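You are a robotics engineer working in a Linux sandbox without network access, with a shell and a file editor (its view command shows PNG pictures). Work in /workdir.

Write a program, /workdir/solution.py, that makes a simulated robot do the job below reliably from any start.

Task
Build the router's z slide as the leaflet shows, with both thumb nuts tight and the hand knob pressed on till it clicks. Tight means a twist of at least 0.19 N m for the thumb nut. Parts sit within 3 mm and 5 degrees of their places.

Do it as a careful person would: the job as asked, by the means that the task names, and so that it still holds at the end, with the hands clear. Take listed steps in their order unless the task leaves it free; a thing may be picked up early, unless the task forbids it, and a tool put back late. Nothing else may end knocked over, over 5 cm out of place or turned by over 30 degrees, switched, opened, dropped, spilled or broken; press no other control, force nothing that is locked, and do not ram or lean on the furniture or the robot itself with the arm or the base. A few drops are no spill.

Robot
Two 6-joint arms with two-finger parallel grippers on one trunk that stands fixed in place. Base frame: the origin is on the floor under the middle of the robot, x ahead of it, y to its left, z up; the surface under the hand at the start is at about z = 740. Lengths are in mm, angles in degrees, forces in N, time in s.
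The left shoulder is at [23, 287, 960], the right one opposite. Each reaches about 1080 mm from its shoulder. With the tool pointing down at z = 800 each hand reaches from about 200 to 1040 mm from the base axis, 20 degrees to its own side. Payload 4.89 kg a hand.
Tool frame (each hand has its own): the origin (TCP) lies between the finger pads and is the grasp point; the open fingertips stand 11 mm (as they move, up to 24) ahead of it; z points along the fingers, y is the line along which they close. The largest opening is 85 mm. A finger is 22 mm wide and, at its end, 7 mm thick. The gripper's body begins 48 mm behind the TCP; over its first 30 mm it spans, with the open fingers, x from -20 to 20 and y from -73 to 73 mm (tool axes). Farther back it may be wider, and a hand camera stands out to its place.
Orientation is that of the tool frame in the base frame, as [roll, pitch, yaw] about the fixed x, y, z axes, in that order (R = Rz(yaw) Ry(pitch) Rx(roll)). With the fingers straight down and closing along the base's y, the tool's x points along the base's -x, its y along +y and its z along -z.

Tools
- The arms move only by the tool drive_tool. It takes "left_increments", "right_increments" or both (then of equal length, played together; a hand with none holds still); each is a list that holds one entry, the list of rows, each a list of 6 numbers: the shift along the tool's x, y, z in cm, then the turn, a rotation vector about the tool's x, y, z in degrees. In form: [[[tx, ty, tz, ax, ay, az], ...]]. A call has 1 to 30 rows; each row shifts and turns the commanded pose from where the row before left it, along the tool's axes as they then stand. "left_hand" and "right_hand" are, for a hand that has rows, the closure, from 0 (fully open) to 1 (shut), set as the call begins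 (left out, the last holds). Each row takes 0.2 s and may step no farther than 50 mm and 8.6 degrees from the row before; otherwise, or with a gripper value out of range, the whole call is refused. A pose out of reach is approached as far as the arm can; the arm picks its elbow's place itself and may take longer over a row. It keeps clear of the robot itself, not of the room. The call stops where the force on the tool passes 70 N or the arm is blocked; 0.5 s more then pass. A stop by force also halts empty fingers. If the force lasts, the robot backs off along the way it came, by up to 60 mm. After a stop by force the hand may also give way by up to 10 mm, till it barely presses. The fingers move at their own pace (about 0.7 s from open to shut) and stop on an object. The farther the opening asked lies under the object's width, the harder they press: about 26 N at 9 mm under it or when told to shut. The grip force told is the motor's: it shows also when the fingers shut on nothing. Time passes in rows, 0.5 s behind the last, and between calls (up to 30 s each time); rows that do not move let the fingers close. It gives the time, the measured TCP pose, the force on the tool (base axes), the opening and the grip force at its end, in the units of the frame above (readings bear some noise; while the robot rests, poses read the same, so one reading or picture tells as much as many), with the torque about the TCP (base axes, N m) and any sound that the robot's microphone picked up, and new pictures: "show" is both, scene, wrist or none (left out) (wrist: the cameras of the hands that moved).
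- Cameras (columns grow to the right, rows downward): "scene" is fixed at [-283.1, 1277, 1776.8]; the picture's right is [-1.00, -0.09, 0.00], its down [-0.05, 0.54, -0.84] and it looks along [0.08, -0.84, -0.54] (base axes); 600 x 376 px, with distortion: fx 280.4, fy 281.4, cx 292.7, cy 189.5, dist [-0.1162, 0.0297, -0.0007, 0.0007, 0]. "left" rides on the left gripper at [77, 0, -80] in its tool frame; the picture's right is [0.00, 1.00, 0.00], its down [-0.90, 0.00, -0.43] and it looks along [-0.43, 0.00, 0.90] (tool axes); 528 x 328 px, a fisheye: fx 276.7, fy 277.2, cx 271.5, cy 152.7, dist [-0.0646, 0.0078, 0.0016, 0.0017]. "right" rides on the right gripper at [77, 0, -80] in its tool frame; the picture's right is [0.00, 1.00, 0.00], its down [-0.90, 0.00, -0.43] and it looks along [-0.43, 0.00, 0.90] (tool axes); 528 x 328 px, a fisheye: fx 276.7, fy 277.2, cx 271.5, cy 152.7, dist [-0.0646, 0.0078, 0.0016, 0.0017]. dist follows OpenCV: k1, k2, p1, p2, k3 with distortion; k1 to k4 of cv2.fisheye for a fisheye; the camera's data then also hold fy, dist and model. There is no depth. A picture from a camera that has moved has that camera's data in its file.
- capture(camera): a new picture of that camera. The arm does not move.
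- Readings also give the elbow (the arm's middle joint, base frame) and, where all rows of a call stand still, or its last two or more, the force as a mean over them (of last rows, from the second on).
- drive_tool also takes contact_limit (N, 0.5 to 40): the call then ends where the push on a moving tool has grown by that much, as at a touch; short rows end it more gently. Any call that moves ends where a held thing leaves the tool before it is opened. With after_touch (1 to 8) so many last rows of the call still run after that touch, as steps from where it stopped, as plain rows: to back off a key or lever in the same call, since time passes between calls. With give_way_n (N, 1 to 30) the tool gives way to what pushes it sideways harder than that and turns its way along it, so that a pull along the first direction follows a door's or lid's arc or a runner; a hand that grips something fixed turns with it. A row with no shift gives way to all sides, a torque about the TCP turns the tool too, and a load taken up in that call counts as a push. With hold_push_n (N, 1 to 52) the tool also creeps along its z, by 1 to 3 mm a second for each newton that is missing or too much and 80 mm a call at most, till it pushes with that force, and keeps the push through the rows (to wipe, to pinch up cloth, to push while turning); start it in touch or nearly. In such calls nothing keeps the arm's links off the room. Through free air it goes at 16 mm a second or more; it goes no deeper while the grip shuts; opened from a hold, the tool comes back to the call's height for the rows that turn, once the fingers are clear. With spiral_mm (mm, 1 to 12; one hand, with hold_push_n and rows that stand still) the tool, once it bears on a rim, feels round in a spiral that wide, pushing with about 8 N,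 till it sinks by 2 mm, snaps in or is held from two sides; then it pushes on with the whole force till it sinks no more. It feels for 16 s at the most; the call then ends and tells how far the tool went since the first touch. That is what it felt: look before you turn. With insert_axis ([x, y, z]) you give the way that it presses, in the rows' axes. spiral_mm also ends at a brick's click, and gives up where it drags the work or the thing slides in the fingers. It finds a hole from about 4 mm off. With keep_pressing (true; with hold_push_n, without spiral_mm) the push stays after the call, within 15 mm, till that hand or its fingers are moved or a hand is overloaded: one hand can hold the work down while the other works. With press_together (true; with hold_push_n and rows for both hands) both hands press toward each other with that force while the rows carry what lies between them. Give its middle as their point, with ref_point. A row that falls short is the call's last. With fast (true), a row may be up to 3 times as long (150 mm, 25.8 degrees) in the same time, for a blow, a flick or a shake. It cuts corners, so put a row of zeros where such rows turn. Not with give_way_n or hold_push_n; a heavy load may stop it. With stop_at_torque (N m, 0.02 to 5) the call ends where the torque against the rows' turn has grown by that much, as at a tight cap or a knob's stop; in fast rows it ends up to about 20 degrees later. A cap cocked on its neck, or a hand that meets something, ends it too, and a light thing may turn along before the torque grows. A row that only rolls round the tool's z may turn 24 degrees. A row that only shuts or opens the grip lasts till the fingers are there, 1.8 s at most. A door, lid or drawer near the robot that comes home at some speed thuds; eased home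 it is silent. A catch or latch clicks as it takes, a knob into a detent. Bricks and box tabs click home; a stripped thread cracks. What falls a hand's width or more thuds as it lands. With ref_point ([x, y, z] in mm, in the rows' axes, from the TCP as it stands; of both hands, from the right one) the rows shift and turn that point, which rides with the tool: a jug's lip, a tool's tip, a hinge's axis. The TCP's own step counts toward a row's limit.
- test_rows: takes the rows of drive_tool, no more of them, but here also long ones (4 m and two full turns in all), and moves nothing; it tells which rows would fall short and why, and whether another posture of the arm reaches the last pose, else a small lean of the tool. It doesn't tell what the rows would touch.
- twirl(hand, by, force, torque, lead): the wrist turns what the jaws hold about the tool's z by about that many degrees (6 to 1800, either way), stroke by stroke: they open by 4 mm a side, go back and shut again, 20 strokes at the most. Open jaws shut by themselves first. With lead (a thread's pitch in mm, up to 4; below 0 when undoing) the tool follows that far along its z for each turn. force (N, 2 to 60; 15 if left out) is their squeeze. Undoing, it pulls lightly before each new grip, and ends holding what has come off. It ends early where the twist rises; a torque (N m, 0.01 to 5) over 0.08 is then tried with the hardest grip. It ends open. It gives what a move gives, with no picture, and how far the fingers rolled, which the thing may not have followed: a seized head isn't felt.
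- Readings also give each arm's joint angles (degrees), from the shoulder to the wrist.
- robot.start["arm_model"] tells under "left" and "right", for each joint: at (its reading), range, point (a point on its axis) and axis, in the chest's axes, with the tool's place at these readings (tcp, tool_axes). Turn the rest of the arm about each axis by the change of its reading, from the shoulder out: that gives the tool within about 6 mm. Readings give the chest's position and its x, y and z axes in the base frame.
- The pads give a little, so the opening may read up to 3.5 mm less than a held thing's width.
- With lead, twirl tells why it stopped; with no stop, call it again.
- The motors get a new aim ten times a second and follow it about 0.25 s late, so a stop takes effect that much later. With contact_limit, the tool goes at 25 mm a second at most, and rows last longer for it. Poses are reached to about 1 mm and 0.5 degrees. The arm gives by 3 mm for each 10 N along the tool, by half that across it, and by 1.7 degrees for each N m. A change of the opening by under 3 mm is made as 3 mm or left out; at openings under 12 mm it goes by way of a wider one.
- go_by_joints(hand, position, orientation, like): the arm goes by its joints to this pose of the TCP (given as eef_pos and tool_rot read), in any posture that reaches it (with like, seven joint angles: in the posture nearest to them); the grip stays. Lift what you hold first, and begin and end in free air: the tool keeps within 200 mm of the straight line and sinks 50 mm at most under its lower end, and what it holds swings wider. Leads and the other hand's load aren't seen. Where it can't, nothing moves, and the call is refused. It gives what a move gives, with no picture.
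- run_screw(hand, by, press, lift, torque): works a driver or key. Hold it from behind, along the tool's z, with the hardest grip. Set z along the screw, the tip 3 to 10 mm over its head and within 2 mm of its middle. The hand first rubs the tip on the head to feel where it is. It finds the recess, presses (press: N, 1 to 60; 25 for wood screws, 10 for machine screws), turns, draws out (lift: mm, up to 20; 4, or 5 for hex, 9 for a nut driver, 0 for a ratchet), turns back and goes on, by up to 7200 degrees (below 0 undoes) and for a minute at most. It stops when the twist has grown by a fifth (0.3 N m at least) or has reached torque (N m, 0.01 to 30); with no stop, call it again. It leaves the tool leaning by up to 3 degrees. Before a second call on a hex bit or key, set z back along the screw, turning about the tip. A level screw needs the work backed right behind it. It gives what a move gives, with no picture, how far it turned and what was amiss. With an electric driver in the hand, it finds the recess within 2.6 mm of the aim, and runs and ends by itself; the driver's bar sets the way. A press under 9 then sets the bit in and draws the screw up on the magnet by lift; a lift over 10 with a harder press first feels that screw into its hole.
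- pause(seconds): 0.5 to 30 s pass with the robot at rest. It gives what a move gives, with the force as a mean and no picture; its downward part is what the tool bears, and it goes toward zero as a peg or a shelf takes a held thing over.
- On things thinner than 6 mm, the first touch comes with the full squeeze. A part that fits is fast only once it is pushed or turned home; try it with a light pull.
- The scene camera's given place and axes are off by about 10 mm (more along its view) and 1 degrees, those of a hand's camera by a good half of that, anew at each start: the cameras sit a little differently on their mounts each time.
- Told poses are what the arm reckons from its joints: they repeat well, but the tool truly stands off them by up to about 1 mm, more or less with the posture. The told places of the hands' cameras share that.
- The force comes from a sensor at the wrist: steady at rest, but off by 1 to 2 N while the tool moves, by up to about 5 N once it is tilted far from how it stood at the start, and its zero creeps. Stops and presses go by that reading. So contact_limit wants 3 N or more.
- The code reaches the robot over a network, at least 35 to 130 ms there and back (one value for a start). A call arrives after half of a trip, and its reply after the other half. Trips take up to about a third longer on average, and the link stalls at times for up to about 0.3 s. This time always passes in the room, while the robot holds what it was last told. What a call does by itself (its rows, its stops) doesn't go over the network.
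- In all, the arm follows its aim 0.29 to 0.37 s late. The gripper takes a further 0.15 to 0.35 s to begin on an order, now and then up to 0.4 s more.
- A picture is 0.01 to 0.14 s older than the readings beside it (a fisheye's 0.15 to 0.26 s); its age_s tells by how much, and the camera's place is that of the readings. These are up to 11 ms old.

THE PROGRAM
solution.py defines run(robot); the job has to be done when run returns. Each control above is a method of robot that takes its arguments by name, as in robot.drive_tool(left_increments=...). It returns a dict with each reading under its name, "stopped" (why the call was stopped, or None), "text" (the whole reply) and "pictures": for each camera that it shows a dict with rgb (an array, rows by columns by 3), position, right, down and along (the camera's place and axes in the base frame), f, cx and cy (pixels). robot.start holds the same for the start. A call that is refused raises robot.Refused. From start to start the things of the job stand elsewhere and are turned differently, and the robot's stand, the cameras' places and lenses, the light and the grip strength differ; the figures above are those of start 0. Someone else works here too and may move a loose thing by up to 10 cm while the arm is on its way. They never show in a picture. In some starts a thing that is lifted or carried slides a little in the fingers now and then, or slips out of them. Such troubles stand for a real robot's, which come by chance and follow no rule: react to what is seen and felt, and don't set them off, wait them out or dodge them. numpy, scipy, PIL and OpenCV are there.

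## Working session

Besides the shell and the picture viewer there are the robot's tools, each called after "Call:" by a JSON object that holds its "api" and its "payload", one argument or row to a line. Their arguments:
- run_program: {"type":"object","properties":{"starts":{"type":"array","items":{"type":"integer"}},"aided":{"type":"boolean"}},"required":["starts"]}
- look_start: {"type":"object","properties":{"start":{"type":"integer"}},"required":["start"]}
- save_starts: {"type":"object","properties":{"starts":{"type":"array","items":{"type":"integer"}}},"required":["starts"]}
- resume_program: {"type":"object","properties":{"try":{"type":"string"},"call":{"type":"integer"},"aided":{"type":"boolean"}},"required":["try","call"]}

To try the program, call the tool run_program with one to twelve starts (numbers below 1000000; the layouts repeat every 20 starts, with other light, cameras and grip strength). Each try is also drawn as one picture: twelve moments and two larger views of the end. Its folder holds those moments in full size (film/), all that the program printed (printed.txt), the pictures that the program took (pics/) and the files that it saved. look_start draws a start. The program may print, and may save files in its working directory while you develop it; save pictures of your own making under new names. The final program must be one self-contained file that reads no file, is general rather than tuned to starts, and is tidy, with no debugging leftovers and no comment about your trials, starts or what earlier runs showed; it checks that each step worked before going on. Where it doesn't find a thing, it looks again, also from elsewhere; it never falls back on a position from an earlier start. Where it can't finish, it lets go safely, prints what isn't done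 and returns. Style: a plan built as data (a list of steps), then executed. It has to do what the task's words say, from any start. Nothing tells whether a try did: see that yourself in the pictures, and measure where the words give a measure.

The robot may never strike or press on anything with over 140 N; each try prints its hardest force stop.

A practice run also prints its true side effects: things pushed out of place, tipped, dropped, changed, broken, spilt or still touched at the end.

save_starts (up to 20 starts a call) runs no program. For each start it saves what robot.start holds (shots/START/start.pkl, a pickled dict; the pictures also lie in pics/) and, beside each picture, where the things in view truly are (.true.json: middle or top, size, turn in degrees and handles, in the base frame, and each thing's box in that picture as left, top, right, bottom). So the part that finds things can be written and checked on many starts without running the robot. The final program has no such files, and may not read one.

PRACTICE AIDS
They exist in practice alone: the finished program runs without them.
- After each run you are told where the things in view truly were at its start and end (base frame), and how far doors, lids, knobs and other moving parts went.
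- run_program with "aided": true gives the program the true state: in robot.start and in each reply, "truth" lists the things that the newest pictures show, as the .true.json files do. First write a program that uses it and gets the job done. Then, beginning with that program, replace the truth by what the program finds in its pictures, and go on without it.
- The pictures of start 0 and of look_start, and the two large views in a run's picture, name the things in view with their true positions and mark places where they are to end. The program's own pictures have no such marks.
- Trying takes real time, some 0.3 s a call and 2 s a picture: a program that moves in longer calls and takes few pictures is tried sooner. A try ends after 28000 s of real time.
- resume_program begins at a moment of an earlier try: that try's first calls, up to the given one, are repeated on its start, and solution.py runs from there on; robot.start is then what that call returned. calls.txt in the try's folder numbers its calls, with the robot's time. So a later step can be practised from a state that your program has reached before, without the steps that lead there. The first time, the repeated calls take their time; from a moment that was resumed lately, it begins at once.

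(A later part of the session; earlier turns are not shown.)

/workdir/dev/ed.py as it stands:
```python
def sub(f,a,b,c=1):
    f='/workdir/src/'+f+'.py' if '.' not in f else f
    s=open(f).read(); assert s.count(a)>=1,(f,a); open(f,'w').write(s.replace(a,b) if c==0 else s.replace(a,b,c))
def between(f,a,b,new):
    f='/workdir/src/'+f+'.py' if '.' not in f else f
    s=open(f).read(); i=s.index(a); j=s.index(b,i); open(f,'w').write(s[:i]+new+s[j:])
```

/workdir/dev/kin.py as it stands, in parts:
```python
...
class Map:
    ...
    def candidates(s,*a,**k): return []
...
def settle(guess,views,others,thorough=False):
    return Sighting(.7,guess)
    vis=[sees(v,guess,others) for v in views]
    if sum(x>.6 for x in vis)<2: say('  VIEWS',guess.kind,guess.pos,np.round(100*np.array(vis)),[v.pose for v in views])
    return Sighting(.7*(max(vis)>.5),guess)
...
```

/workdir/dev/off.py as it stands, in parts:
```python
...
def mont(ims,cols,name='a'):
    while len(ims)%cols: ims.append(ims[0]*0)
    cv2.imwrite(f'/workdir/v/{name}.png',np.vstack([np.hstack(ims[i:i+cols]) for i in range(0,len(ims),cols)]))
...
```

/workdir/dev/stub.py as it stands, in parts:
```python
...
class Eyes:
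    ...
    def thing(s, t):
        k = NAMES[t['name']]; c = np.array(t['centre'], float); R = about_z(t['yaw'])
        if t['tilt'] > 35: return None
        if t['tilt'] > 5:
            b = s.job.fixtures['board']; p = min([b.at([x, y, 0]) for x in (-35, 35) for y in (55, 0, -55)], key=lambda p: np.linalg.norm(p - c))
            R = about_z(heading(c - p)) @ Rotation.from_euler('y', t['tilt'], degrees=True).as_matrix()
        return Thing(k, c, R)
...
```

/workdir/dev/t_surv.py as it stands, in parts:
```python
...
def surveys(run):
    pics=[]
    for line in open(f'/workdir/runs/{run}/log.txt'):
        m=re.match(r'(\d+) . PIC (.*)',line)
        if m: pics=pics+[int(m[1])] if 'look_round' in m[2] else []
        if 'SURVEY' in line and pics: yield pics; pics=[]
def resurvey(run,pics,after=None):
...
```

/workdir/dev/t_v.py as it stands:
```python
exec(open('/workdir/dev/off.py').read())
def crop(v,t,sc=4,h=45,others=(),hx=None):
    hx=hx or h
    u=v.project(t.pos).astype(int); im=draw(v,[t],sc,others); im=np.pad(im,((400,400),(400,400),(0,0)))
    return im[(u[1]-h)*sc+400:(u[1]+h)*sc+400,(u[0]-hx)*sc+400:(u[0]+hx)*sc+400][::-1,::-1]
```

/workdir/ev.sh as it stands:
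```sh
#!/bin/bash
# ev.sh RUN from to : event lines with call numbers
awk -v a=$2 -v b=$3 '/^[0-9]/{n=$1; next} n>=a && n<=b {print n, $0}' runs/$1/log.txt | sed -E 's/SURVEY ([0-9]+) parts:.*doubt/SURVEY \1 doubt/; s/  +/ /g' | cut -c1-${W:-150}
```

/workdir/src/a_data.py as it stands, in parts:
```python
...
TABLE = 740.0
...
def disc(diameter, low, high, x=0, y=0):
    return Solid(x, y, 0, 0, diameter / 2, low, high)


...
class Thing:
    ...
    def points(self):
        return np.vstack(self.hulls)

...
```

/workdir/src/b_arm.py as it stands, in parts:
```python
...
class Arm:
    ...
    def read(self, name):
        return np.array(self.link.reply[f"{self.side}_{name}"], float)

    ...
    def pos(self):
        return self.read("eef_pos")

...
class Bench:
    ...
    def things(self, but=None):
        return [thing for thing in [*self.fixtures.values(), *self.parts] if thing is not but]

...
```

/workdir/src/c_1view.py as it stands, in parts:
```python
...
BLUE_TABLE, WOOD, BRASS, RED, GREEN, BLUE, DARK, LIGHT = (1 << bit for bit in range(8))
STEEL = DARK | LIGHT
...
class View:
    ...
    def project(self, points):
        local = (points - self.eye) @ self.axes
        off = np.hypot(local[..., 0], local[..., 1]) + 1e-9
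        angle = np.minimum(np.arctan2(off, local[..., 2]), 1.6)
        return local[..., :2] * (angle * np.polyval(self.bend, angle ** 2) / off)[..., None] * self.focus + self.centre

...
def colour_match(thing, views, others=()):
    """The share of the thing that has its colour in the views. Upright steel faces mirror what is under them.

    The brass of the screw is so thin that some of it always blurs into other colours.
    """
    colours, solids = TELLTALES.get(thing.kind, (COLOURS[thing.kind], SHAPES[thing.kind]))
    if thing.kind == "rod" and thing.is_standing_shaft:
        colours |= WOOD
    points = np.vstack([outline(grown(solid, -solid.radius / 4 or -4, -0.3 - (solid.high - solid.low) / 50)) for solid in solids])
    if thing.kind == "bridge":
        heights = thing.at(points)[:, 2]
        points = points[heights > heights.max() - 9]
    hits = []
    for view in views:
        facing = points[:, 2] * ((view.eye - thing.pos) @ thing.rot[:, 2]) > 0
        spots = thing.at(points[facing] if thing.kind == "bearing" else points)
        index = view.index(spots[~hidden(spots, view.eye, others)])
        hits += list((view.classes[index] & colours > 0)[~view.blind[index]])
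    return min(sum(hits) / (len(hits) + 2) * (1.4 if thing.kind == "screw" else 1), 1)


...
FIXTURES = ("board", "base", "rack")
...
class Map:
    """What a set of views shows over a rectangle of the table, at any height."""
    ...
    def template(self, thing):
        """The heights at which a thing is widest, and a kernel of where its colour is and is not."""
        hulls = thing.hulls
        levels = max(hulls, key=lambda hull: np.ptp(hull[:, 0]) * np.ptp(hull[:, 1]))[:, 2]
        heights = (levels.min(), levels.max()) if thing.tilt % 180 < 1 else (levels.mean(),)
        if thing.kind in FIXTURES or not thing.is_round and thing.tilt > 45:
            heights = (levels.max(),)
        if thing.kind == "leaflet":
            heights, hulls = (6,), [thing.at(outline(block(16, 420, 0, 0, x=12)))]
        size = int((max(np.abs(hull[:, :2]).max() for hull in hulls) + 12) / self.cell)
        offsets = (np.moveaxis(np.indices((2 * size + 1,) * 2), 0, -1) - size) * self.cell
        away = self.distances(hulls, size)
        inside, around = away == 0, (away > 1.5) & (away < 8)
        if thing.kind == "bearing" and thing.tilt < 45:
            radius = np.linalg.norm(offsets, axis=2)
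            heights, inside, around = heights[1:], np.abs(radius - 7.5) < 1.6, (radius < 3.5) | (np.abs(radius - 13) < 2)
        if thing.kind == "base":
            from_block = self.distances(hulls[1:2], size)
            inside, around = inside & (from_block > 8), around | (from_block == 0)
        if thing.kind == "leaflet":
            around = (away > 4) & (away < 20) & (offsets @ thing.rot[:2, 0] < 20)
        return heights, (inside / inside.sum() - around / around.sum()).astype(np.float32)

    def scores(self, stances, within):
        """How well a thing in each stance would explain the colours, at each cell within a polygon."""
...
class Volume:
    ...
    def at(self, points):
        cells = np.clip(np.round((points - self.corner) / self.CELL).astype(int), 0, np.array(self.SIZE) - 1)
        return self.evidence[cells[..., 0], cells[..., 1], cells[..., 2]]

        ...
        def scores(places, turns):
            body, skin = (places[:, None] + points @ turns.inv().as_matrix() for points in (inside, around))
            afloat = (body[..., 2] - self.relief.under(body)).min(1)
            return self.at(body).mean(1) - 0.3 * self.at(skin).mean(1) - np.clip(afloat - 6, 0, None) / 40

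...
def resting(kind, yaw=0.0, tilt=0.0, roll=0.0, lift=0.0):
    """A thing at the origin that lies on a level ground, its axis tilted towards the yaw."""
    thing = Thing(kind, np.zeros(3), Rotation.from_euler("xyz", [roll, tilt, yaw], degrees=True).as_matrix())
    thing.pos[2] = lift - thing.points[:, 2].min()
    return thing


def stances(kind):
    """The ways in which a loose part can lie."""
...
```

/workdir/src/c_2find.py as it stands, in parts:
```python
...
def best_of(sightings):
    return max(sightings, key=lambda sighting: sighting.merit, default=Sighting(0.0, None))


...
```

View /workdir/v/a.png

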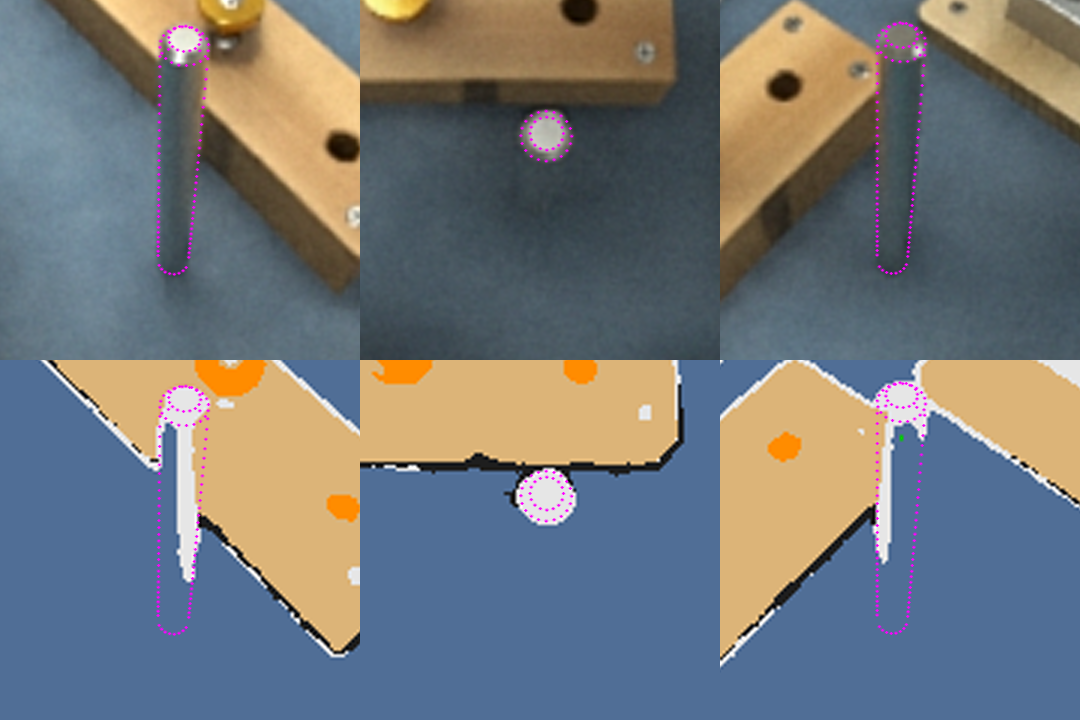

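```bash
cd /workdir; cat src/a_data.py
```

```text
"""Builds the router's z slide as its leaflet shows.

Lengths are in mm and angles in degrees. A pose of a hand is the array
(x, y, z, yaw, pitch): the line along which the jaws close is always level, and
the pitch is a turn about that line.
"""
from collections import Counter, namedtuple
from dataclasses import dataclass
from functools import lru_cache
from itertools import islice, product

import cv2
import numpy as np
from scipy import ndimage
from scipy.spatial.transform import Rotation

# ---------------------------------------------------------------- the plan

TABLE = 740.0

# part: what is fitted.       y: its place along the base.
# seat: height of its middle over the table when it is set on.
# mouth: height of the hole, rod or stud that it meets first.
# slack: how far over its seat it may be let go.      then: what follows.
Step = namedtuple("Step", "name part y seat mouth slack then")
PLAN = [
    Step("lower bearing", "bearing", 0, 32.5, 34, 4.5, "tamp"),
    Step("first guide rod", "rod", -34, 77, 34, 6, "tamp"),
    Step("second guide rod", "rod", 34, 77, 34, 6, "tamp"),
    Step("first buffer", "buffer", -34, 39, 138, 70, "let slide"),
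    Step("second buffer", "buffer", 34, 39, 138, 70, "let slide"),
    Step("carriage", "carriage", 0, 58, 138, 8, "let slide"),
    Step("first bush", "bush", -34, 62.5, 138, 15, "tamp"),
    Step("second bush", "bush", 34, 62.5, 138, 15, "tamp"),
    Step("lead screw", "screw", 0, 97, 72, 3, "tamp"),
    Step("top bridge", "bridge", 0, 133, 165, 3, "tamp"),
    Step("upper bearing", "bearing", 0, 138.5, 165, 4.5, "tamp"),
    Step("first thumb nut", "nut", -62, 153, 152, 3, "tighten"),
    Step("second thumb nut", "nut", 62, 153, 152, 3, "tighten"),
    Step("spacer", "spacer", 0, 147, 165, 6, "tamp"),
    Step("hand knob", "knob", 0, 163, 165, 4, "click"),
]

# ---------------------------------------------------------------- the things

# An upright prism in a thing's own frame: a rectangle with rounded corners.
Solid = namedtuple("Solid", "x y half_x half_y radius low high")


def disc(diameter, low, high, x=0, y=0):
    return Solid(x, y, 0, 0, diameter / 2, low, high)


def block(size_x, size_y, low, high, x=0, y=0):
    return Solid(x, y, size_x / 2, size_y / 2, 0, low, high)


# A part's frame lies in its middle, a fixture's on the table under its middle.
# "hand" is the space that one hand leaves to the other, "heap" that in which a part may have caught on the slide.
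SHAPES = {
    "bearing": [disc(22, -3.5, 3.5)],
    "rod": [disc(10, -58.5, 58.5), disc(6.5, -61, 61)],
    "buffer": [disc(20, -5, 5)],
    "carriage": [block(96, 36, -14, 14)],
    "bush": [disc(15.5, -17.5, 9.5), disc(22, 9.5, 17.5)],
    "screw": [disc(8, -68, 68), disc(10.2, -37, -25), disc(22, -25, -21.5)],
    "bridge": [block(148, 40, -7, 7)],
    "heap": [block(70, 170, 0, 185)],
    "pocket": [disc(23, 6.9, 7)],
    "nut": [disc(13.6, -7.5, -2.5), disc(26, -2.5, 7.5)],
    "spacer": [disc(16, -5, 5)],
    "knob": [disc(19, -10, -4), disc(38, -4, 10)],
    "base": [block(96, 190, 0, 12), block(40, 148, 12, 34)]
    + [disc(12, 34, 126, y=y) for y in (-62, 62)]
    + [disc(6, 126, 152, y=y) for y in (-62, 62)],
    "rack": [block(48, 170, 0, 34)],
    "board": [block(120, 176, 0, 8)]
    + [disc(diameter, 8, high, x, y) for x in (-35, 35)
       for diameter, high, y in ((15, 16, 55), (8, 20, 55), (9, 14, 0), (8, 26, -55))],
    "finger": [block(22, 7, -37, 0, y=3.5), block(16, 13, -45, -6, y=6.5)],
    "hand": [block(60, 160, -400, -15), disc(125, -400, -81), block(60, 60, -400, -80, x=80)],
    "leaflet": [block(193 - 0.7 * z, 420, z, z + 12, x=96 + 0.2 * z) for z in range(0, 265, 12)],
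}

# width: across the jaws.      depth: of the fingertips under its top as it stands.
# station: how far from its top it is taken as it lies.
# shaft: what stands out of it once it is fitted.
Grip = namedtuple("Grip", "width depth station shaft")
GRIPS = {
    "bearing": Grip(22, 5.2, 3, 8),
    "rod": Grip(10, 30, 35, 0),
    "buffer": Grip(20, 7.5, 4, 10),
    "carriage": Grip(36, 12, 14, 0),
    "bush": Grip(22, 8, 4, 10),
    "screw": Grip(8, 34, 40, 0),
    "bridge": Grip(40, 11, 7, 8),
    "nut": Grip(26, 10.5, 5, 6),
    "spacer": Grip(16, 7, 4, 8),
    "knob": Grip(38, 13, 7, 0),
}
# How far from its station a long part may also be taken as it lies.
OTHER_STATIONS = {"rod": (-15, 15, 30, 52, 67), "screw": (-15, 15, 30, 82), "carriage": (-20, 20), "bridge": (-40, -20, 20, 40)}
# By how much the jaws squeeze a soft part. On the others they are told to shut.
SQUEEZE = {"buffer": 3.5}
NUT_RUN = 6.0

# The long steel parts, with the height of their middle as they stand in the rack.
SHAFTS = {"rod": 69, "screw": 76}

TOOL_DOWN = np.diag([-1.0, 1.0, -1.0])
CAMERA_AT = np.array([77.0, 0.0, -80.0])


class Mishap(Exception):
    """Something did not go as planned; the step is tried again."""


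def about_z(angle):
    c, s = np.cos(np.radians(angle)), np.sin(np.radians(angle))
    return np.array([[c, -s, 0], [s, c, 0], [0, 0, 1]])


def tool_axes(yaw, pitch):
    c, s = np.cos(np.radians(pitch)), np.sin(np.radians(pitch))
    return about_z(yaw) @ np.array([[c, 0, -s], [0, 1, 0], [s, 0, c]]) @ TOOL_DOWN


def heading(vector):
    return np.degrees(np.arctan2(vector[1], vector[0]))


def raised(pose, by):
    return pose + [0, 0, by, 0, 0]


def grown(solid, sideways, endways):
    sizes = [size and size + sideways for size in (solid.half_x, solid.half_y, solid.radius)]
    return Solid(solid.x, solid.y, *sizes, solid.low - endways, solid.high + endways)


def outline(solid, count=24):
    """Points round a solid: at its lower and upper edge and, if it is tall, between them."""
    if solid.radius:
        angles = np.arange(count) * 2 * np.pi / count
        ring = solid.radius * np.c_[np.cos(angles), np.sin(angles)]
    else:
        side = np.linspace(-1, 1, 8, endpoint=False)
        ones = np.ones(8)
        square = np.c_[np.r_[side, ones, -side, -ones], np.r_[-ones, side, ones, -side]]
        ring = square * [solid.half_x, solid.half_y]
    ring = ring + [solid.x, solid.y]
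    levels = np.linspace(solid.low, solid.high, 2 if solid.high - solid.low < 100 else 7)
    return np.vstack([np.c_[ring, np.full(len(ring), z)] for z in levels])


def depth_in(solid, points):
    """How deep the points lie in the solid; below 0 where they lie outside it."""
    within = [solid.half_x, solid.half_y] - np.abs(points[..., :2] - [solid.x, solid.y])
    within = solid.radius - np.hypot(within[..., 0], within[..., 1]) if solid.radius else within.min(-1)
    return np.minimum(within, np.minimum(points[..., 2] - solid.low, solid.high - points[..., 2]))


OUTLINES = {kind: [outline(solid) for solid in solids] for kind, solids in SHAPES.items()}


@dataclass(eq=False)
class Thing:
    kind: str
    pos: np.ndarray
    rot: np.ndarray
    fitted: bool = False

    def at(self, local):
        return self.pos + np.asarray(local, float) @ self.rot.T

    @property
    def hulls(self):
        return [self.at(points) for points in OUTLINES[self.kind]]

    @property
    def points(self):
        return np.vstack(self.hulls)

    @property
    def half_height(self):
        return max(solid.high for solid in SHAPES[self.kind])

    @property
    def is_round(self):
        return SHAPES[self.kind][0].radius > 0

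    @property
    def is_long(self):
        return np.ptp(self.points, axis=0).max() > 60

    @property
    def tilt(self):
        return np.degrees(np.arccos(np.clip(self.rot[2, 2], -1, 1)))

    @property
    def is_standing_shaft(self):
        return self.kind in SHAFTS and self.tilt < 20

    def seen_from(self, pos, rot):
        """The same thing, told in the frame at pos with the axes rot."""
        return Thing(self.kind, (self.pos - pos) @ rot, rot.T @ self.rot)

    def carried_by(self, pos, rot):
        """The reverse of seen_from."""
        return Thing(self.kind, pos + rot @ self.pos, rot @ self.rot)


def heap_on(base):
    return Thing("heap", base.pos, base.rot)


def seated(step, base, above=0.0):
    """The step's part in its place on the base."""
    return Thing(step.part, base.at([0, step.y, step.seat + above]), base.rot @ about_z(90))
```

```bash
cd /workdir; cat dev/t_surv.py; ./ev.sh 034_start95 196 420 | cut -c1-170 | head -50
```

```text
# replays surveys of runs
exec(open('/workdir/dev/t_v.py').read())
import os,resource
def surveys(run):
    pics=[]
    for line in open(f'/workdir/runs/{run}/log.txt'):
        m=re.match(r'(\d+) . PIC (.*)',line)
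        if m: pics=pics+[int(m[1])] if 'look_round' in m[2] else []
        if 'SURVEY' in line and pics: yield pics; pics=[]
def resurvey(run,pics,after=None):
    d=load(f'/workdir/runs/{run}/p{pics[-1]}.pkl'); first='calibrate' in d['by']
    nxt=[f for f in files(run) if int(re.findall(r'p(\d+)\.pkl',f)[0])>pics[-1]]
    D=[load(f'/workdir/runs/{run}/p{n}.pkl') for n in pics]
    M={}
    if first:
        for f in nxt[:60]:
            e=load(f); M.setdefault(e['side'],e['state']['mount'])
            if len(M)==2: break
    V=[mkview(e,M.get(e['side'],e['state']['mount'])) for e in D]
    T=things_of(load(nxt[0]) if first else d)
    class B(Bench):
        def __init__(s): s.fixtures={t.kind:t for t in T if t.kind in (*FIXTURES,'leaflet')}; s.parts=[] if first else [t for t in T if t.kind not in s.fixtures]
    e=Eyes(B()); e.sort_out(V)
    TR={(t['name'],tuple(t['centre'])):t for v in V for t in v.d['truth'] or []}
    return e,V,list(TR.values())
def report(e,TR):
    s=''
    for p in e.bench.loose_parts:
        x,er=nearest(TR,p)
        if np.linalg.norm(er)>6 or x and min(abs(p.tilt-x['tilt']),abs(180-p.tilt-x['tilt']))>30: s+=f" {p.kind}{p.pos.round().astype(int).tolist()}T{p.tilt:.0f}/{x and x['tilt']} e{np.linalg.norm(er):.0f}"
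    return f"{len(e.bench.parts)} parts; wrong:{s}; doubt "+' '.join(f"{p.kind}{p.pos.round().astype(int).tolist()}".replace(' ','') for p in e.doubtful if e.missing(p.kind))
if __name__=='__main__':
    for run in sys.argv[1:]:
        S=list(surveys(run)); k=os.environ.get('N')
        for pics in ([S[int(i)] for i in k.split()] if k else S):
            t0=time.time(); e,V,TR=resurvey(run,pics)
            print(run,pics[-1],report(e,TR),f'{time.time()-t0:.0f}s',resource.getrusage(0).ru_maxrss//1000,'MB',flush=True)
196 second guide rod: stopped in row 13 (left hand): the held thing left the tool
206 SEAT 0.16 dz 16.6 None
223 ok SURVEY 14 doubt rod
223 MISSING 1
244 ok SURVEY 14 doubt rod
244 MISSING 1
251 EXAM 0.09 rod [796. 260.9 809. ] T0/0 err [ 59. -13.1 8. ]
269 ok SURVEY 14 doubt rod rod
269 MISSING 1
290 ok SURVEY 14 doubt 
290 MISSING 1
297 EXAM 0.25 rod [738.1 275.1 801.9] T0/0 err [1.1 1.1 0.9]
305 EXAM 0.04 rod [775.4 291.2 746.1] T93/0 err [ 38.4 17.2 -54.9]
323 ok SURVEY 14 doubt rod
323 MISSING 1
344 ok SURVEY 14 doubt rod
344 MISSING 1
351 EXAM 0.11 rod [796.4 261.6 809. ] T0/0 err [ 59.4 -12.4 8. ]
358 EXAM 0.22 rod [738. 275. 801.5] T0/0 err [1. 1. 0.5]
376 ok SURVEY 14 doubt rod
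376 MISSING 1
397 ok SURVEY 14 doubt 
397 MISSING 1
415 ok SURVEY 14 doubt rod
415 MISSING 1
```

```bash
cd /workdir; cp -r src old/src_ctx8; PYTHONPATH=dev python3 - <<'E'
from ed import *
sub('c_1view','''    if thing.kind == "rod" and thing.is_standing_shaft:
        colours |= WOOD
''','''    if thing.kind == "rod" and thing.is_standing_shaft:
        is_on_table = thing.points[:, 2].min() < TABLE + 4
        colours, solids = (STEEL, [disc(8, 59, 61)]) if is_on_table else (STEEL | WOOD, solids)
''')
sub('c_1view','''        if thing.kind in FIXTURES or not thing.is_round and thing.tilt > 45:''','''        if thing.kind in FIXTURES or thing.is_standing_shaft or not thing.is_round and thing.tilt > 45:''')
E
cd dev; export OMP_NUM_THREADS=1; (K=rod python3 t_ex.py 034_start95 > /tmp/a.txt &  N="1 2 3 4" python3 t_surv.py 034_start95; wait); cat /tmp/a.txt
```

```text
034_start95 110 15 parts; wrong:; doubt  2s 263 MB
034_start95 223 14 parts; wrong:; doubt rod[796,371,809] rod[1024,534,801] rod[1049,331,801] rod[1025,367,801] rod[1051,362,801] 3s 377 MB
034_start95 244 15 parts; wrong:; doubt  3s 377 MB
034_start95 269 14 parts; wrong:; doubt rod[795,262,809] rod[794,371,809] rod[944,-236,801] rod[511,-120,801] rod[1017,441,801] 2s 377 MB
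4/95 305 rod 0.04->0.26 [765. 281. 811.] T5/0 [27.8  6.6  9.5] WRONG
18 exams 1 listed 0.4 s each
```

```bash
cd /workdir; cat src/d_job.py | head -330
```

```text
# ---------------------------------------------------------------- choosing how to move a part

# aside: how far off the middle of the pads the part is taken.
# width: of the part between the pads.      gap: opening of the jaws on the way to it.
Grasp = namedtuple("Grasp", "pose aside width gap cost")
# final: whether the place is the part's own, or only a stop on the way.
Move = namedtuple("Move", "arm grasp place final cost")
YAWS = np.arange(-172.5, 173, 7.5)


def lean_of(part, yaw):
    """The pitch by which the part's axis leans, as a hand at this yaw sees it."""
    axis = part.rot[:, 2] @ about_z(yaw)
    return np.degrees(np.arctan2(-axis[0], axis[2]))


def across_faces(part, yaw=0):
    """Whether jaws at this yaw close along the part's axis."""
    return abs(part.rot[:, 2] @ about_z(yaw)[:, 1]) > 0.7


def yaws_for(part):
    """The yaws at which the pads lie flat on the part."""
    if not spin_of(part):
        return YAWS
    if part.is_round:
        lines = heading(part.rot[:, 2]) + np.array([0, 90] if 65 < part.tilt < 115 and not part.is_long else [0])
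    else:
        lines = [heading(part.rot[:, 1 if abs(part.rot[2, 1]) < 0.7 else 2]) + 90]
    return [line % 180 - back for line in lines for back in (0, 180)]


def grasp_pose(part, yaw, pitch, aside=0):
    """The pose in which a hand with this yaw and pitch takes the part."""
    grip, axes, ahead = GRIPS[part.kind], tool_axes(yaw, pitch), about_z(yaw)[:, 0]
    if part.tilt < 40:
        tips = part.at([0, 0, part.half_height - grip.depth]) + aside * ahead
        tips[2] += 11 * abs(np.sin(np.radians(pitch - lean_of(part, yaw))))
    else:
        middle, beyond = part.pos + aside * (ahead if part.is_round else part.rot[:, 0]), 3
        if part.kind == "bush" and part.tilt >= 140:
            middle = middle - 6 * part.rot[:, 2]
        if part.is_round and part.tilt < 140 and not across_faces(part, yaw):
            middle, beyond = part.at([0, 0, part.half_height - grip.station - aside]), 6
        lowest = part.points[:, 2].min() + 1.2 + 11 * abs(np.sin(np.radians(pitch)))
        tips = middle + axes[:, 2] * min(beyond, (middle[2] - lowest) / -axes[2, 2])
    return np.r_[tips - tip_ahead(grip.width) * axes[:, 2], yaw, pitch]


def held_in(part, pose):
    """The part in the tool frame, once the jaws have shut on it at the pose."""
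    held = part.seen_from(pose[:3], tool_axes(*pose[3:]))
    held.pos[1] = 0
    if not across_faces(held):
        square_up = np.cross(held.rot[:, 2], [0, 1, 0]) * -held.rot[1, 2]
        held.rot = Rotation.from_rotvec(square_up).as_matrix() @ held.rot
    return held


def pinch(held):
    """The width of a held part between the pads, and the length over which they bear on it."""
    width = GRIPS[held.kind].width
    if held.points[:, 2].min() < -44:
        return width, 0
    if across_faces(held) or not held.is_round:
        return 2 * held.half_height if across_faces(held) else width, 10
    for solid in sorted(SHAPES[held.kind], key=lambda solid: -solid.radius):
        axis = held.at(np.arange(solid.low + 0.1, solid.high, 0.2)[:, None] * [0, 0, 1])
        chords = np.array([0, -0.8, 0.8])[:, None, None] * solid.radius * np.cross(held.rot[:, 2], [0, 1, 0])
        x, _, z = (axis + chords).T
        covered = (np.abs(x) < 10) & (z < tip_ahead(width))
        if covered.any():
            return 2 * solid.radius, 0.2 * covered[:, 0].sum()
    return width, 0


def grasps(part, room):
    """All ways to take the part."""
    pitches = (0, 8, -8, 16, -16, 24, -24) if part.tilt < 8 else range(-60, 37, 4)
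    asides = {aside: 0.8 * abs(aside) for aside in (0, 4, -4, 7, -7)}
    if part.is_long and part.tilt > 40:
        asides = {aside: 0.15 * abs(aside) for aside in (0, *OTHER_STATIONS[part.kind])}
    for yaw, pitch, aside in product(yaws_for(part), pitches, asides):
        pose = grasp_pose(part, yaw, pitch, aside)
        width, bite = pinch(held_in(part, pose))
        if bite >= 3:
            clear, gap = max((room.clearance(pose, hand_cloud(gap)), gap) for gap in (width + 12, width + 6))
            if clear:
                yield Grasp(pose, aside, width, gap, 12 / clear + 40 / bite + asides[aside] + abs(yaw) / 120 + (gap < width + 12))


def shoves(part, room):
    """All ways to push the part with the shut fingertips, as (cost, first pose, last pose)."""
    core, hand = 0.6 * (part.points - part.pos) @ TOOL_DOWN, hand_cloud(0)
    middle, lowest, highest = np.r_[part.pos, 0, 0], part.points[:, 2].min(), part.points[:, 2].max()
    for course in heading(part.rot[:, 2 if part.is_round else 0]) + np.arange(0, 360, 22.5):
        ahead, across = np.c_[about_z(course)[:, :2].T, np.zeros((2, 2))]
        behind = middle + ahead * ((part.points - part.pos) @ ahead[:3]).min()
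        for length in range(10, 160, 10):
            if room.floor(middle + length * ahead, core, 1) > middle[2] + 2:
                break
            if length < 30 or room.floor(middle + length * ahead, core, 14) > middle[2] + 2:
                continue
            for turn, pitch, aside in product((90, -90, 0, 180), (0, 16, -16, 24, -24, 32, -32), (0, 3, -3, 6, -6, 9, -9, 12, -12)):
                yaw = (course + turn + 180) % 360 - 180
                start = np.r_[(behind - 16 * ahead + aside * across)[:2], lowest + 2, yaw, pitch]
                start[:3] -= tip_ahead(0) * tool_axes(yaw, pitch)[:, 2]
                if room.floor(start, hand) > start[2] + 15:
                    continue
                start[2] = max(start[2], *(room.floor(start + way * ahead, hand) for way in range(0, length + 11, 5)))
                tips = start[:3] + hand @ tool_axes(yaw, pitch).T
                off_middle = np.abs((tips[tips[:, 2] < 0.8 * highest + 0.2 * lowest] - part.pos) @ across[:3]).min(initial=99)
                if off_middle < 5:
                    yield length / 10 + abs(aside) + off_middle + abs(pitch) / 5 + abs(yaw) / 60, start, start + (length + 8) * ahead
            break


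def gap_between(thing, other):
    return np.linalg.norm(thing.points[::3, None] - other.points[::3], axis=2).min()


def pose_to_put(held, middle, yaw, pitch):
    return np.r_[middle - tool_axes(yaw, pitch) @ held.pos, yaw, pitch]


def approach_of(step):
    """How far over its seat the part's lower end is level with what it meets first."""
    return step.mouth + max(solid.high for solid in SHAPES[step.part]) - step.seat


def hover_of(step):
    """How far over its seat the part is held while it is looked at."""
    return approach_of(step) + (25 if step.part in SHAFTS else 14)


def hover_over(pick, kind):
    return raised(pick, min(GRIPS[kind].depth, 12) + 30)


class Chooser:
    """Finds the best arm, grasp and way of putting for a part."""

    def __init__(self, arms, part, step, others, failed=()):
        self.arms, self.part, self.step, self.others, self.failed = arms, part, step, others, failed
        self.room = Room(self.others)
        self.cloud = hand_cloud(GRIPS[part.kind].width + 7)
        self.grasps = list(grasps(part, self.room))
        self.spot = None

    def best(self):
        """Straight to its place if that can be done, else turned upright on the table, else only shifted."""
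        part, ways = self.part, []
        if self.step and part.tilt < (135 if part.kind in SHAFTS else 40):
            ways.append((self.put_in_place, self.upright, self.others))
        if part.kind not in SHAFTS:
            ways.append((self.put_on_table, self.upright, self.others))
        if part.tilt > 40:
            ways.append((self.put_on_table, lambda yaw: [0], [*self.others, part]))
        for put, turns, shunned in ways:
            self.spot = self.free_spot(shunned)
            moves = sorted(self.moves(put, turns), key=lambda move: move.cost)
            for move in moves[:5] + moves[5::len(moves) // 12 + 1]:
                if self.has_ways(move):
                    return move
        return None

    def moves(self, put, turns):
        part, places = self.part, {}
        for arm, grasp in product(self.arms, self.grasps):
            pick = grasp.pose
            if not (arm.reaches(pick) and arm.reaches(hover_over(pick, part.kind))):
                continue
            failures = sum(np.abs(pick - pose).max() < 20 for pose in self.failed)
            if failures > 1:
                continue
            cost = grasp.cost + abs(part.pos[1] - 250 * arm.sign) / 400 + 4 * failures
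            for pitch in pick[4] + np.array(turns(pick[3])):
                key = arm.side, pick[4], grasp.aside, round(pitch), spin_of(part) and round(pick[3])
                if key not in places and -62 < pitch < 38:
                    places[key] = list(put(arm, held_in(part, pick), pitch))
                for place, more in places.get(key, []):
                    yield Move(arm, grasp, place, put == self.put_in_place,
                               cost + more + abs(pitch) / 6 + abs(place[3] - pick[3]) / 150)

    def has_ways(self, move):
        """Whether the hand can get to the part, on with it, and away again."""
        arm, pick, held = move.arm, move.grasp.pose, held_in(self.part, move.grasp.pose)
        placed = held.carried_by(move.place[:3], tool_axes(*move.place[3:]))
        if Room([*self.others, placed]).route(arm, raised(move.place, 30), arm.home, self.cloud) is None:
            return False
        if Room([*self.others, self.part]).route(arm, arm.pose, hover_over(pick, held.kind), hand_cloud(85)) is None:
            return False
        over = raised(move.place, hover_of(self.step) if move.final else 20)
        return self.room.route(arm, pick, over, np.vstack([self.cloud, held.points])) is not None

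    def upright(self, yaw):
        """The changes of pitch that stand the part up, or else turn it so that the next move can."""
        if across_faces(self.part, yaw):
            return [] if self.part.is_round else [90, -90]
        lean = lean_of(self.part, yaw)
        return [-lean] if abs(lean) < 135 else [90, -90]

    def put_in_place(self, arm, held, pitch):
        """A short part is seen best in the jaws where the two hands' cameras can face each other."""
        step = self.step
        if step.then == "tighten" and (abs(pitch) > 3 or abs(held.pos[0]) > 2):
            return
        for yaw in YAWS if held.is_round else heading(arm.base.rot[:, 0]) + np.array([-90, 90]):
            pose = pose_to_put(held, seated(step, arm.base).pos, yaw, pitch)
            short = max(self.room.floor(pose, self.cloud) - pose[2], 0)
            if short <= step.slack + 0.5 and arm.reaches(raised(pose, max(hover_of(step) + 10, TABLE + 195 - pose[2]))):
                yield pose, (short / 8 + 12 / max(self.room.clearance(raised(pose, short), self.cloud), 1)
                             + 4 * (yaw * arm.sign > -65 and not held.is_long))

    def put_on_table(self, arm, held, pitch):
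        """A part that is put down lying is best taken again with its top towards the robot."""
        for yaw in YAWS[1::2] if held.is_round else (-90, 0, 90):
            turned = held.carried_by(0, tool_axes(yaw, pitch))
            pose = pose_to_put(held, np.r_[self.spot, TABLE + turned.pos[2] - turned.points[:, 2].min()], yaw, pitch)
            short = max(self.room.floor(pose, np.vstack([self.cloud, held.points])) - pose[2], 0)
            if short < 9 and arm.reaches(pose) and arm.reaches(raised(pose, 50)):
                yield pose, (short / 2 + 12 / max(self.room.clearance(raised(pose, short), self.cloud), 1)
                             + abs(yaw) / 120 + 30 * (turned.rot[0, 2] + np.sin(np.radians(turned.tilt))))

    def free_spot(self, shunned):
        """The most open place on the table before the base that both arms reach, away from where picks have failed."""
        base = self.arms[0].base
        taken = np.vstack([thing.points[:, :2] for thing in shunned] + [pick[:2] for pick in self.failed])

        def worth(spot):
            poses = np.r_[spot, TABLE + 120, 0, 0], np.r_[spot - [25, 0], TABLE + 30, 0, 36]
            openness = min(np.linalg.norm(taken - spot, axis=1).min(), 110)
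            return (sum(arm.reaches(pose) for arm, pose in product(self.arms, poses)),
                    openness - 0.05 * np.linalg.norm(spot - base.pos[:2] + [150, 0]))

        return max((np.array([base.pos[0] - back, y]) for back in range(100, 201, 10) for y in range(-200, 261, 10)), key=worth)


# ---------------------------------------------------------------- doing the job

class Job:
    def __init__(self, robot):
        self.robot = robot
        self.bench = Bench(robot)
        self.eyes = Eyes(self.bench)
        self.failed_picks = []
        self.grasp = None

    # -- taking a part

    def move_for(self, part, step=None, without=None):
        others = [thing for thing in self.bench.things(but=part) if thing is not without]
        return Chooser(self.bench.arms, part, step, others, self.failed_picks).best()

    def choose(self, step):
        """Finds a part for the step, and the move that brings it on; or a loose part that is in its way."""
        for round_ in range(4):
            barred = []
            for part in self.eyes.each(step.part, self.turn_of):
                move = self.move_for(part, step)
                if move:
                    return part, move
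                barred.append(part)
            for part in barred:
                beside = [other for other in self.bench.loose_parts if other is not part and gap_between(part, other) < 60]
                barring = [other for other in beside if self.move_for(part, step, without=other)]
                if not barring and self.shove(part):
                    break
                for other in filter(None, map(self.eyes.check_on, barring or beside)):
                    move = self.move_for(other)
                    if move:
                        return other, move
            self.eyes.survey(extra=[step.part] * (len(barred) if round_ else 0))
        raise Mishap(f"no {step.part} was found that a hand can take")

    def shove(self, part):
        """Pushes a part that no hand can take to where it has more room. Returns False if there is no way to."""
        room = Room(self.bench.things(but=part))
        for _, start, end in sorted(shoves(part, room), key=lambda shove: shove[0]):
            for arm in sorted(self.bench.arms, key=lambda arm: abs(start[1] - 250 * arm.sign)):
                if all(arm.reaches(raised(pose, by)) for pose in (start, end) for by in (0, 40)):
                    if self.bench.way(arm, raised(start, 40), 0) is not None:
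                        self.bench.travel(arm, raised(start, 40), 0)
                        if arm.feel_down(start[2], step=4):
                            arm.move(end, step=5, free=False, contact_limit=8)
                        arm.rise(40)
                        return True
        return False

    def make_room(self):
        """Moves those parts to an open place that would be hard to get at once the slide has grown."""
        base = self.bench.fixtures["base"]
        for step in {step.part: step for step in PLAN[3:] if step.part not in SHAFTS}.values():
            done = PLAN[:PLAN.index(step)]
            for part in self.bench.loose_parts:
                if part.kind == step.part and np.linalg.norm(part.pos - base.pos) < 170:
                    left = [thing for thing in self.bench.things(but=part) if thing.kind not in {other.part for other in done}]
                    later = Chooser(self.bench.arms, part, step, left + [seated(other, base) for other in done]).best()
                    if not (later and later.final):
                        self.shift(part)

    def shift(self, lead):
        try:
            part = self.eyes.check_on(lead)
            move = part and self.move_for(part)
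            if move:
                self.make(move, part)
        except Mishap as mishap:
            print(f"Making room: {mishap}")
            self.free_hands()
            self.eyes.survey()

    def turn_of(self, part):
        """Parts near the base go first, before it grows tall; parts that were hard to take go last."""
        failures = sum(np.linalg.norm((pick[:3] - part.pos)[:2]) < 30 for pick in self.failed_picks)
        return failures, np.linalg.norm(part.pos - self.bench.fixtures["base"].pos)

    def make(self, move, part, step=None):
        """The move's grasp counts as failed until the part is let go where it should be."""
        self.failed_picks.append(move.grasp.pose)
        self.take(part, move)
        if move.final:
            self.put_in(move.arm, step, *move.place[3:])
        else:
            self.set_down(move.arm, move.place)
        self.failed_picks.pop()

    def take(self, part, move):
        arm, grasp = move.arm, move.grasp
```

```bash
cd /workdir; cat src/d_job.py | tail -n +331
```

```text
        self.bench.travel(arm, hover_over(grasp.pose, part.kind), grasp.gap)
        self.eyes.confirm(arm, part)
        yaw, pitch = grasp.pose[3:]
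        yaw += min(((other - yaw + 90) % 180 - 90 for other in yaws_for(part)), key=abs)
        pick = grasp_pose(part, yaw, pitch, grasp.aside)
        self.grasp = grasp._replace(pose=pick)
        arm.move(raised(hover_over(pick, part.kind), -8))
        if not arm.feel_down(pick[2], limit=7, step=4) and arm.pose[2] > pick[2] + 1.5:
            raise Mishap(f"the fingers met something on the way down to the {part.kind}")
        held = held_in(part, np.r_[arm.pose[:2], arm.pos[2], pick[3:]])
        arm.set_opening(grasp.width - SQUEEZE.get(part.kind, grasp.width))
        if arm.read("grasp_force") < 2:
            arm.drive(STILL)
        arm.held = held
        self.bench.parts.remove(part)
        self.check_hold(arm)

    def holds(self, arm):
        kind, width = arm.held.kind, self.grasp.width
        if kind in SQUEEZE and arm.read("grasp_force") > 2:
            return 0.6 * width < arm.opening < width + 1.5
        return (width - SQUEEZE[kind] + 0.8 if kind in SQUEEZE else 0.86 * width) < arm.opening < width + 1.5

    def check_hold(self, arm):
        if not self.holds(arm):
            raise Mishap(f"the jaws do not hold the {arm.held.kind}")

    def let_go(self, arm):
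        """Opens the jaws a little. Returns the part as it was held."""
        part, arm.held = arm.held.carried_by(arm.pos, arm.rot), None
        arm.set_opening(max(self.grasp.width, arm.opening) + 7)
        return part

    def set_down(self, arm, place):
        self.bench.travel(arm, raised(place, 20))
        self.check_hold(arm)
        floor = Room(self.bench.things()).floor(place, hand_cloud(arm.opening))
        arm.feel_down(max(place[2] - 6, floor), limit=4)
        self.bench.parts.append(self.let_go(arm))
        arm.rise(30)

    # -- fitting a part

    def bring(self, step):
        """Brings a part to the step's place, if need be with stops on the table. Returns the arm that is there."""
        for _ in range(5):
            part, move = self.choose(step)
            self.make(move, part, step)
            if move.final:
                return move.arm
        raise Mishap(f"the {step.part} could not be brought into a good place to take it")

    def put_in(self, arm, step, yaw, pitch):
        """Sets the held part on its place. Where it does not go in, the hand lifts it and looks again."""
        seat, approach = seated(step, arm.base).pos, approach_of(step)
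        for _ in range(2):
            expected = pose_to_put(arm.held, seat, yaw, pitch)
            self.bench.travel(arm, raised(expected, hover_of(step)))
            self.check_hold(arm)
            self.eyes.check_held(arm)
            self.check_hold(arm)
            if step.then != "tighten" and arm.held.half_height > 10:
                pitch -= lean_of(arm.held.carried_by(0, tool_axes(yaw, pitch)), yaw)
            goal = pose_to_put(arm.held, seat, yaw, pitch)
            arm.move(raised(goal, approach + 5))
            floor = Room(self.bench.things()).floor(goal, hand_cloud(GRIPS[step.part].width + 7))
            enough = min(goal[2], expected[2] + 5) + step.slack + 1
            if self.work_in(arm, max(goal[2] - 20, floor), enough) or arm.pose[2] < goal[2] + min(approach - 8, 0.8 * approach):
                self.let_go(arm)
                return
            arm.rise(14)
        raise Mishap(f"the {step.part} does not go in")

    @staticmethod
    def work_in(arm, lowest, enough):
        """Sinks towards the height lowest, and feels about where the part catches above enough."""
        for _ in range(3):
            if arm.feel_down(lowest) or arm.pose[2] < enough:
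                return True
            arm.drive(STILL, hold_push_n=10, spiral_mm=5, insert_axis=(-arm.aim_rot[2]).tolist())
            arm.take_measured_pose()
            if arm.pose[2] < max(enough, lowest):
                return True
        return False

    def reach_for(self, step, part):
        """Brings an open hand to a part that is in its place already. Returns its arm."""
        room, gap, over = Room(self.bench.things()), GRIPS[part.kind].width + 7, approach_of(step) + 25
        poses = [(arm, grasp_pose(part, yaw, 0)) for arm in self.bench.arms for yaw in (YAWS if part.is_round else (-90, 90))]
        poses = [(arm, pose) for arm, pose in poses if arm.reaches(raised(pose, over))]
        if not poses:
            raise Mishap(f"no hand reaches the {step.part}")
        arm, pose = max(poses, key=lambda entry: room.clearance(raised(entry[1], step.slack + 1), hand_cloud(gap)))
        self.bench.parts.append(part)
        try:
            self.bench.travel(arm, raised(pose, over), gap)
        finally:
            self.bench.parts.remove(part)
        arm.feel_down(max(pose[2], room.floor(pose, hand_cloud(gap))), step=4)
        return arm

    def press(self, arm, part, force):
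        """Presses on the part with the fingertips. Returns how far it stands proud."""
        shaft = GRIPS[part.kind].shaft
        opening = shaft + 4 if shaft else 0
        yaw, pitch = arm.pose[3:]
        tips = part.at([0, 0, part.half_height + 11 * abs(np.sin(np.radians(pitch)))])
        touch = np.r_[tips - tip_ahead(opening) * tool_axes(yaw, pitch)[:, 2], yaw, pitch]
        arm.rise(max(GRIPS[part.kind].depth + 5, touch[2] + 10 - arm.pose[2]))
        arm.move(np.r_[touch[:2], arm.pose[2:]], opening=opening)
        arm.set_opening(opening)
        arm.feel_down(touch[2] - 2.5 - 0.4 * force, limit=force, step=1)
        proud = arm.pos[2] - touch[2]
        arm.rise(10)
        return proud

    def tamp(self, arm, part):
        for force in (6, 14):
            proud = self.press(arm, part, force)
            if abs(proud) < 2.3:
                return
        raise Mishap(f"the {part.kind} is felt {proud:.0f} mm over its seat")

    def click(self, arm, part):
        arm.link.heard = ""
        for force in (30, 40):
            proud = self.press(arm, part, force)
            if "snap" in arm.link.heard or "click" in arm.link.heard:
                return
        raise Mishap(f"the {part.kind} does not click, {proud:.0f} mm over its seat")

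    def tighten(self, arm, part):
        yaw = arm.pose[3]
        for _ in range(6):
            text = arm.link.call("twirl", hand=arm.side, by=1800, lead=1.0, torque=0.3)["text"]
            arm.take_measured_pose()
            if "torque asked" in text or "nothing" in text:
                break
        arm.rise(20)
        arm.move(np.r_[arm.pose[:3], yaw, 0])
        if "torque asked" not in text:
            raise Mishap(f"the {part.kind} does not get tight")
        part.pos[2] -= NUT_RUN
        self.tamp(arm, part)

    # -- the steps

    def do(self, step):
        """Does one step. After a mishap it looks at how things stand, and goes on from there."""
        misfits, last_survey = 0, self.eyes.surveys + 12
        for attempt in range(10):
            arm = None
            try:
                if attempt:
                    arm = self.resume(step, take_off=misfits in (2, 4, 6))
                arm = arm or self.bring(step)
                self.bench.parts.append(self.finish(arm, step))
                return
            except Mishap as mishap:
                print(f"{step.name}: {mishap}")
                misfits += arm is not None
                self.free_hands()
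                if self.eyes.surveys > last_survey:
                    break
        raise Mishap("too many tries")

    def finish(self, arm, step):
        """Does what follows once the part is set on, and checks that it is in its place. Returns the part."""
        part = seated(step, arm.base)
        if step.then != "let slide":
            if abs(arm.pose[4]) > 10:
                arm = self.reach_for(step, part)
            {"tamp": self.tamp, "tighten": self.tighten, "click": self.click}[step.then](arm, part)
        seen = self.eyes.over_seat(step)
        if seen is None or abs(seen.pos[2] - part.pos[2]) > 3:
            raise Mishap(f"the {step.part} is not seen in its place")
        part.fitted = True
        return part

    def resume(self, step, take_off):
        """Returns an arm at the step's part if that is to stay in its place; else it takes stock of the loose parts."""
        self.bench.unsure = [heap_on(self.bench.fixtures["base"])]
        try:
            part = self.eyes.over_seat(step)
            if part is None:
                return self.eyes.survey()
        finally:
            self.bench.unsure = []
        proud = part.pos[2] - TABLE - step.seat
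        if proud < 2.5 and not take_off or proud < -2 and step.then == "tighten":
            return self.reach_for(step, part)
        self.bench.parts = [other for other in self.bench.parts if other.fitted or other.kind != part.kind] + [part]
        return None

    def free_hands(self):
        """Puts what is still held back where it came from, and takes the hands away."""
        for arm in self.bench.arms:
            if arm.held and self.holds(arm):
                try:
                    self.set_down(arm, self.grasp.pose)
                except Mishap as mishap:
                    print(f"Putting back: {mishap}")
            if arm.held:
                self.let_go(arm)
            try:
                self.bench.park(arm)
            except Mishap as mishap:
                print(f"The {arm.side} hand is not clear: {mishap}.")

    def run(self):
        todo = list(PLAN)
        try:
            self.eyes.get_bearings(self.robot.start["pictures"])
            self.make_room()
            while todo:
                self.do(todo[0])
                todo.pop(0)
        except Mishap as mishap:
            print(f"Stopped: {mishap}. Not done: {', '.join(step.name for step in todo)}.")
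        self.free_hands()
        if not todo:
            print("The z slide is built.")


def run(robot):
    Job(robot).run()
```

```bash
cd /workdir/dev; export OMP_NUM_THREADS=1; python3 - <<'E'
exec(open('/workdir/dev/t_surv.py').read().split("if __name__")[0])
run='034_start95'; S=list(surveys(run))
for i in (1,3,5):
    e,V,TR=resurvey(run,S[i])
    b=e.bench
    b.parts=[p for p in b.parts if np.linalg.norm(p.pos-[737,274,801])>12]
    plan = Map(V, b.things(), b.fixtures["base"].at([20, 0, 0])[:2], (320, 450), 2)
    sc=plan.scores([resting('rod')],e.table)[0]
    near_=np.linalg.norm(plan.grid-[737,274],axis=2)<8
    print(S[i][-1],'true score',sc[near_].max(),'max',sc.max(), 'ground',plan.ground[near_].max())
    t=Thing('rod',np.array([737,274,801.]),np.eye(3))
    print(settle(t,V,b.things()).merit)
    for c in plan.candidates(stances('rod'),e.table,6,least=0.1):
        s=best_of(settle(g,V,b.things()) for g in c)
        print([ (g.pos.round().tolist(),round(g.tilt)) for g in c][:2],round(s.merit,2))
    if i==1:
        ims=[crop(v,t,3,50) for v in V if 60<v.project(t.pos)[0]<470 and 0<v.project(t.pos)[1]<328]
        cl=[]
        for v in V:
            if 60<v.project(t.pos)[0]<470 and 0<v.project(t.pos)[1]<328:
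                print(v.eye.round(), v.project(t.at([0,0,61])).round())
        mont(ims,4)
E
```

```text
110 true score 0.014541169 max 0.5067961 ground 740.0
0.02593157668501715
[([1012.0, -197.0, 801.0], 0)] 0.11
[([1000.0, -183.0, 801.0], 0)] 0.1
[([1040.0, 343.0, 801.0], 0)] 0.15
[([1008.0, 341.0, 801.0], 0)] 0.13
[([1008.0, 379.0, 801.0], 0)] 0.18
[([1000.0, 491.0, 801.0], 0)] 0.16
[ 549.  358. 1059.] [108. 272.]
[ 689.  348. 1056.] [153.  69.]
[ 695.  211. 1037.] [378.  78.]
[ 556.  109. 1046.] [340. 343.]
[ 766.  -19. 1021.] [384. 316.]
[ 561.  105. 1029.] [349. 352.]
244 true score 0.73942876 max 0.73942876 ground 740.0
0.7056887662732148
[([738.0, 277.0, 801.0], 0)] 0.71
[([584.0, 257.0, 801.0], 0)] 0.14
[([810.0, -97.0, 809.0], 0)] 0.08
[([582.0, 169.0, 801.0], 0)] 0.16
[([944.0, 305.0, 801.0], 0)] 0.12
[([556.0, 173.0, 801.0], 0)] 0.21
290 true score 0.73330325 max 0.73330325 ground 740.0
0.7601118357282015
[([738.0, 277.0, 801.0], 0)] 0.76
[([578.0, 1.0, 801.0], 0)] 0.14
[([884.0, 325.0, 801.0], 0)] 0.13
[([846.0, -45.0, 801.0], 0)] 0.22
[([536.0, 111.0, 801.0], 0)] 0.1
[([916.0, -173.0, 801.0], 0)] 0.06
```

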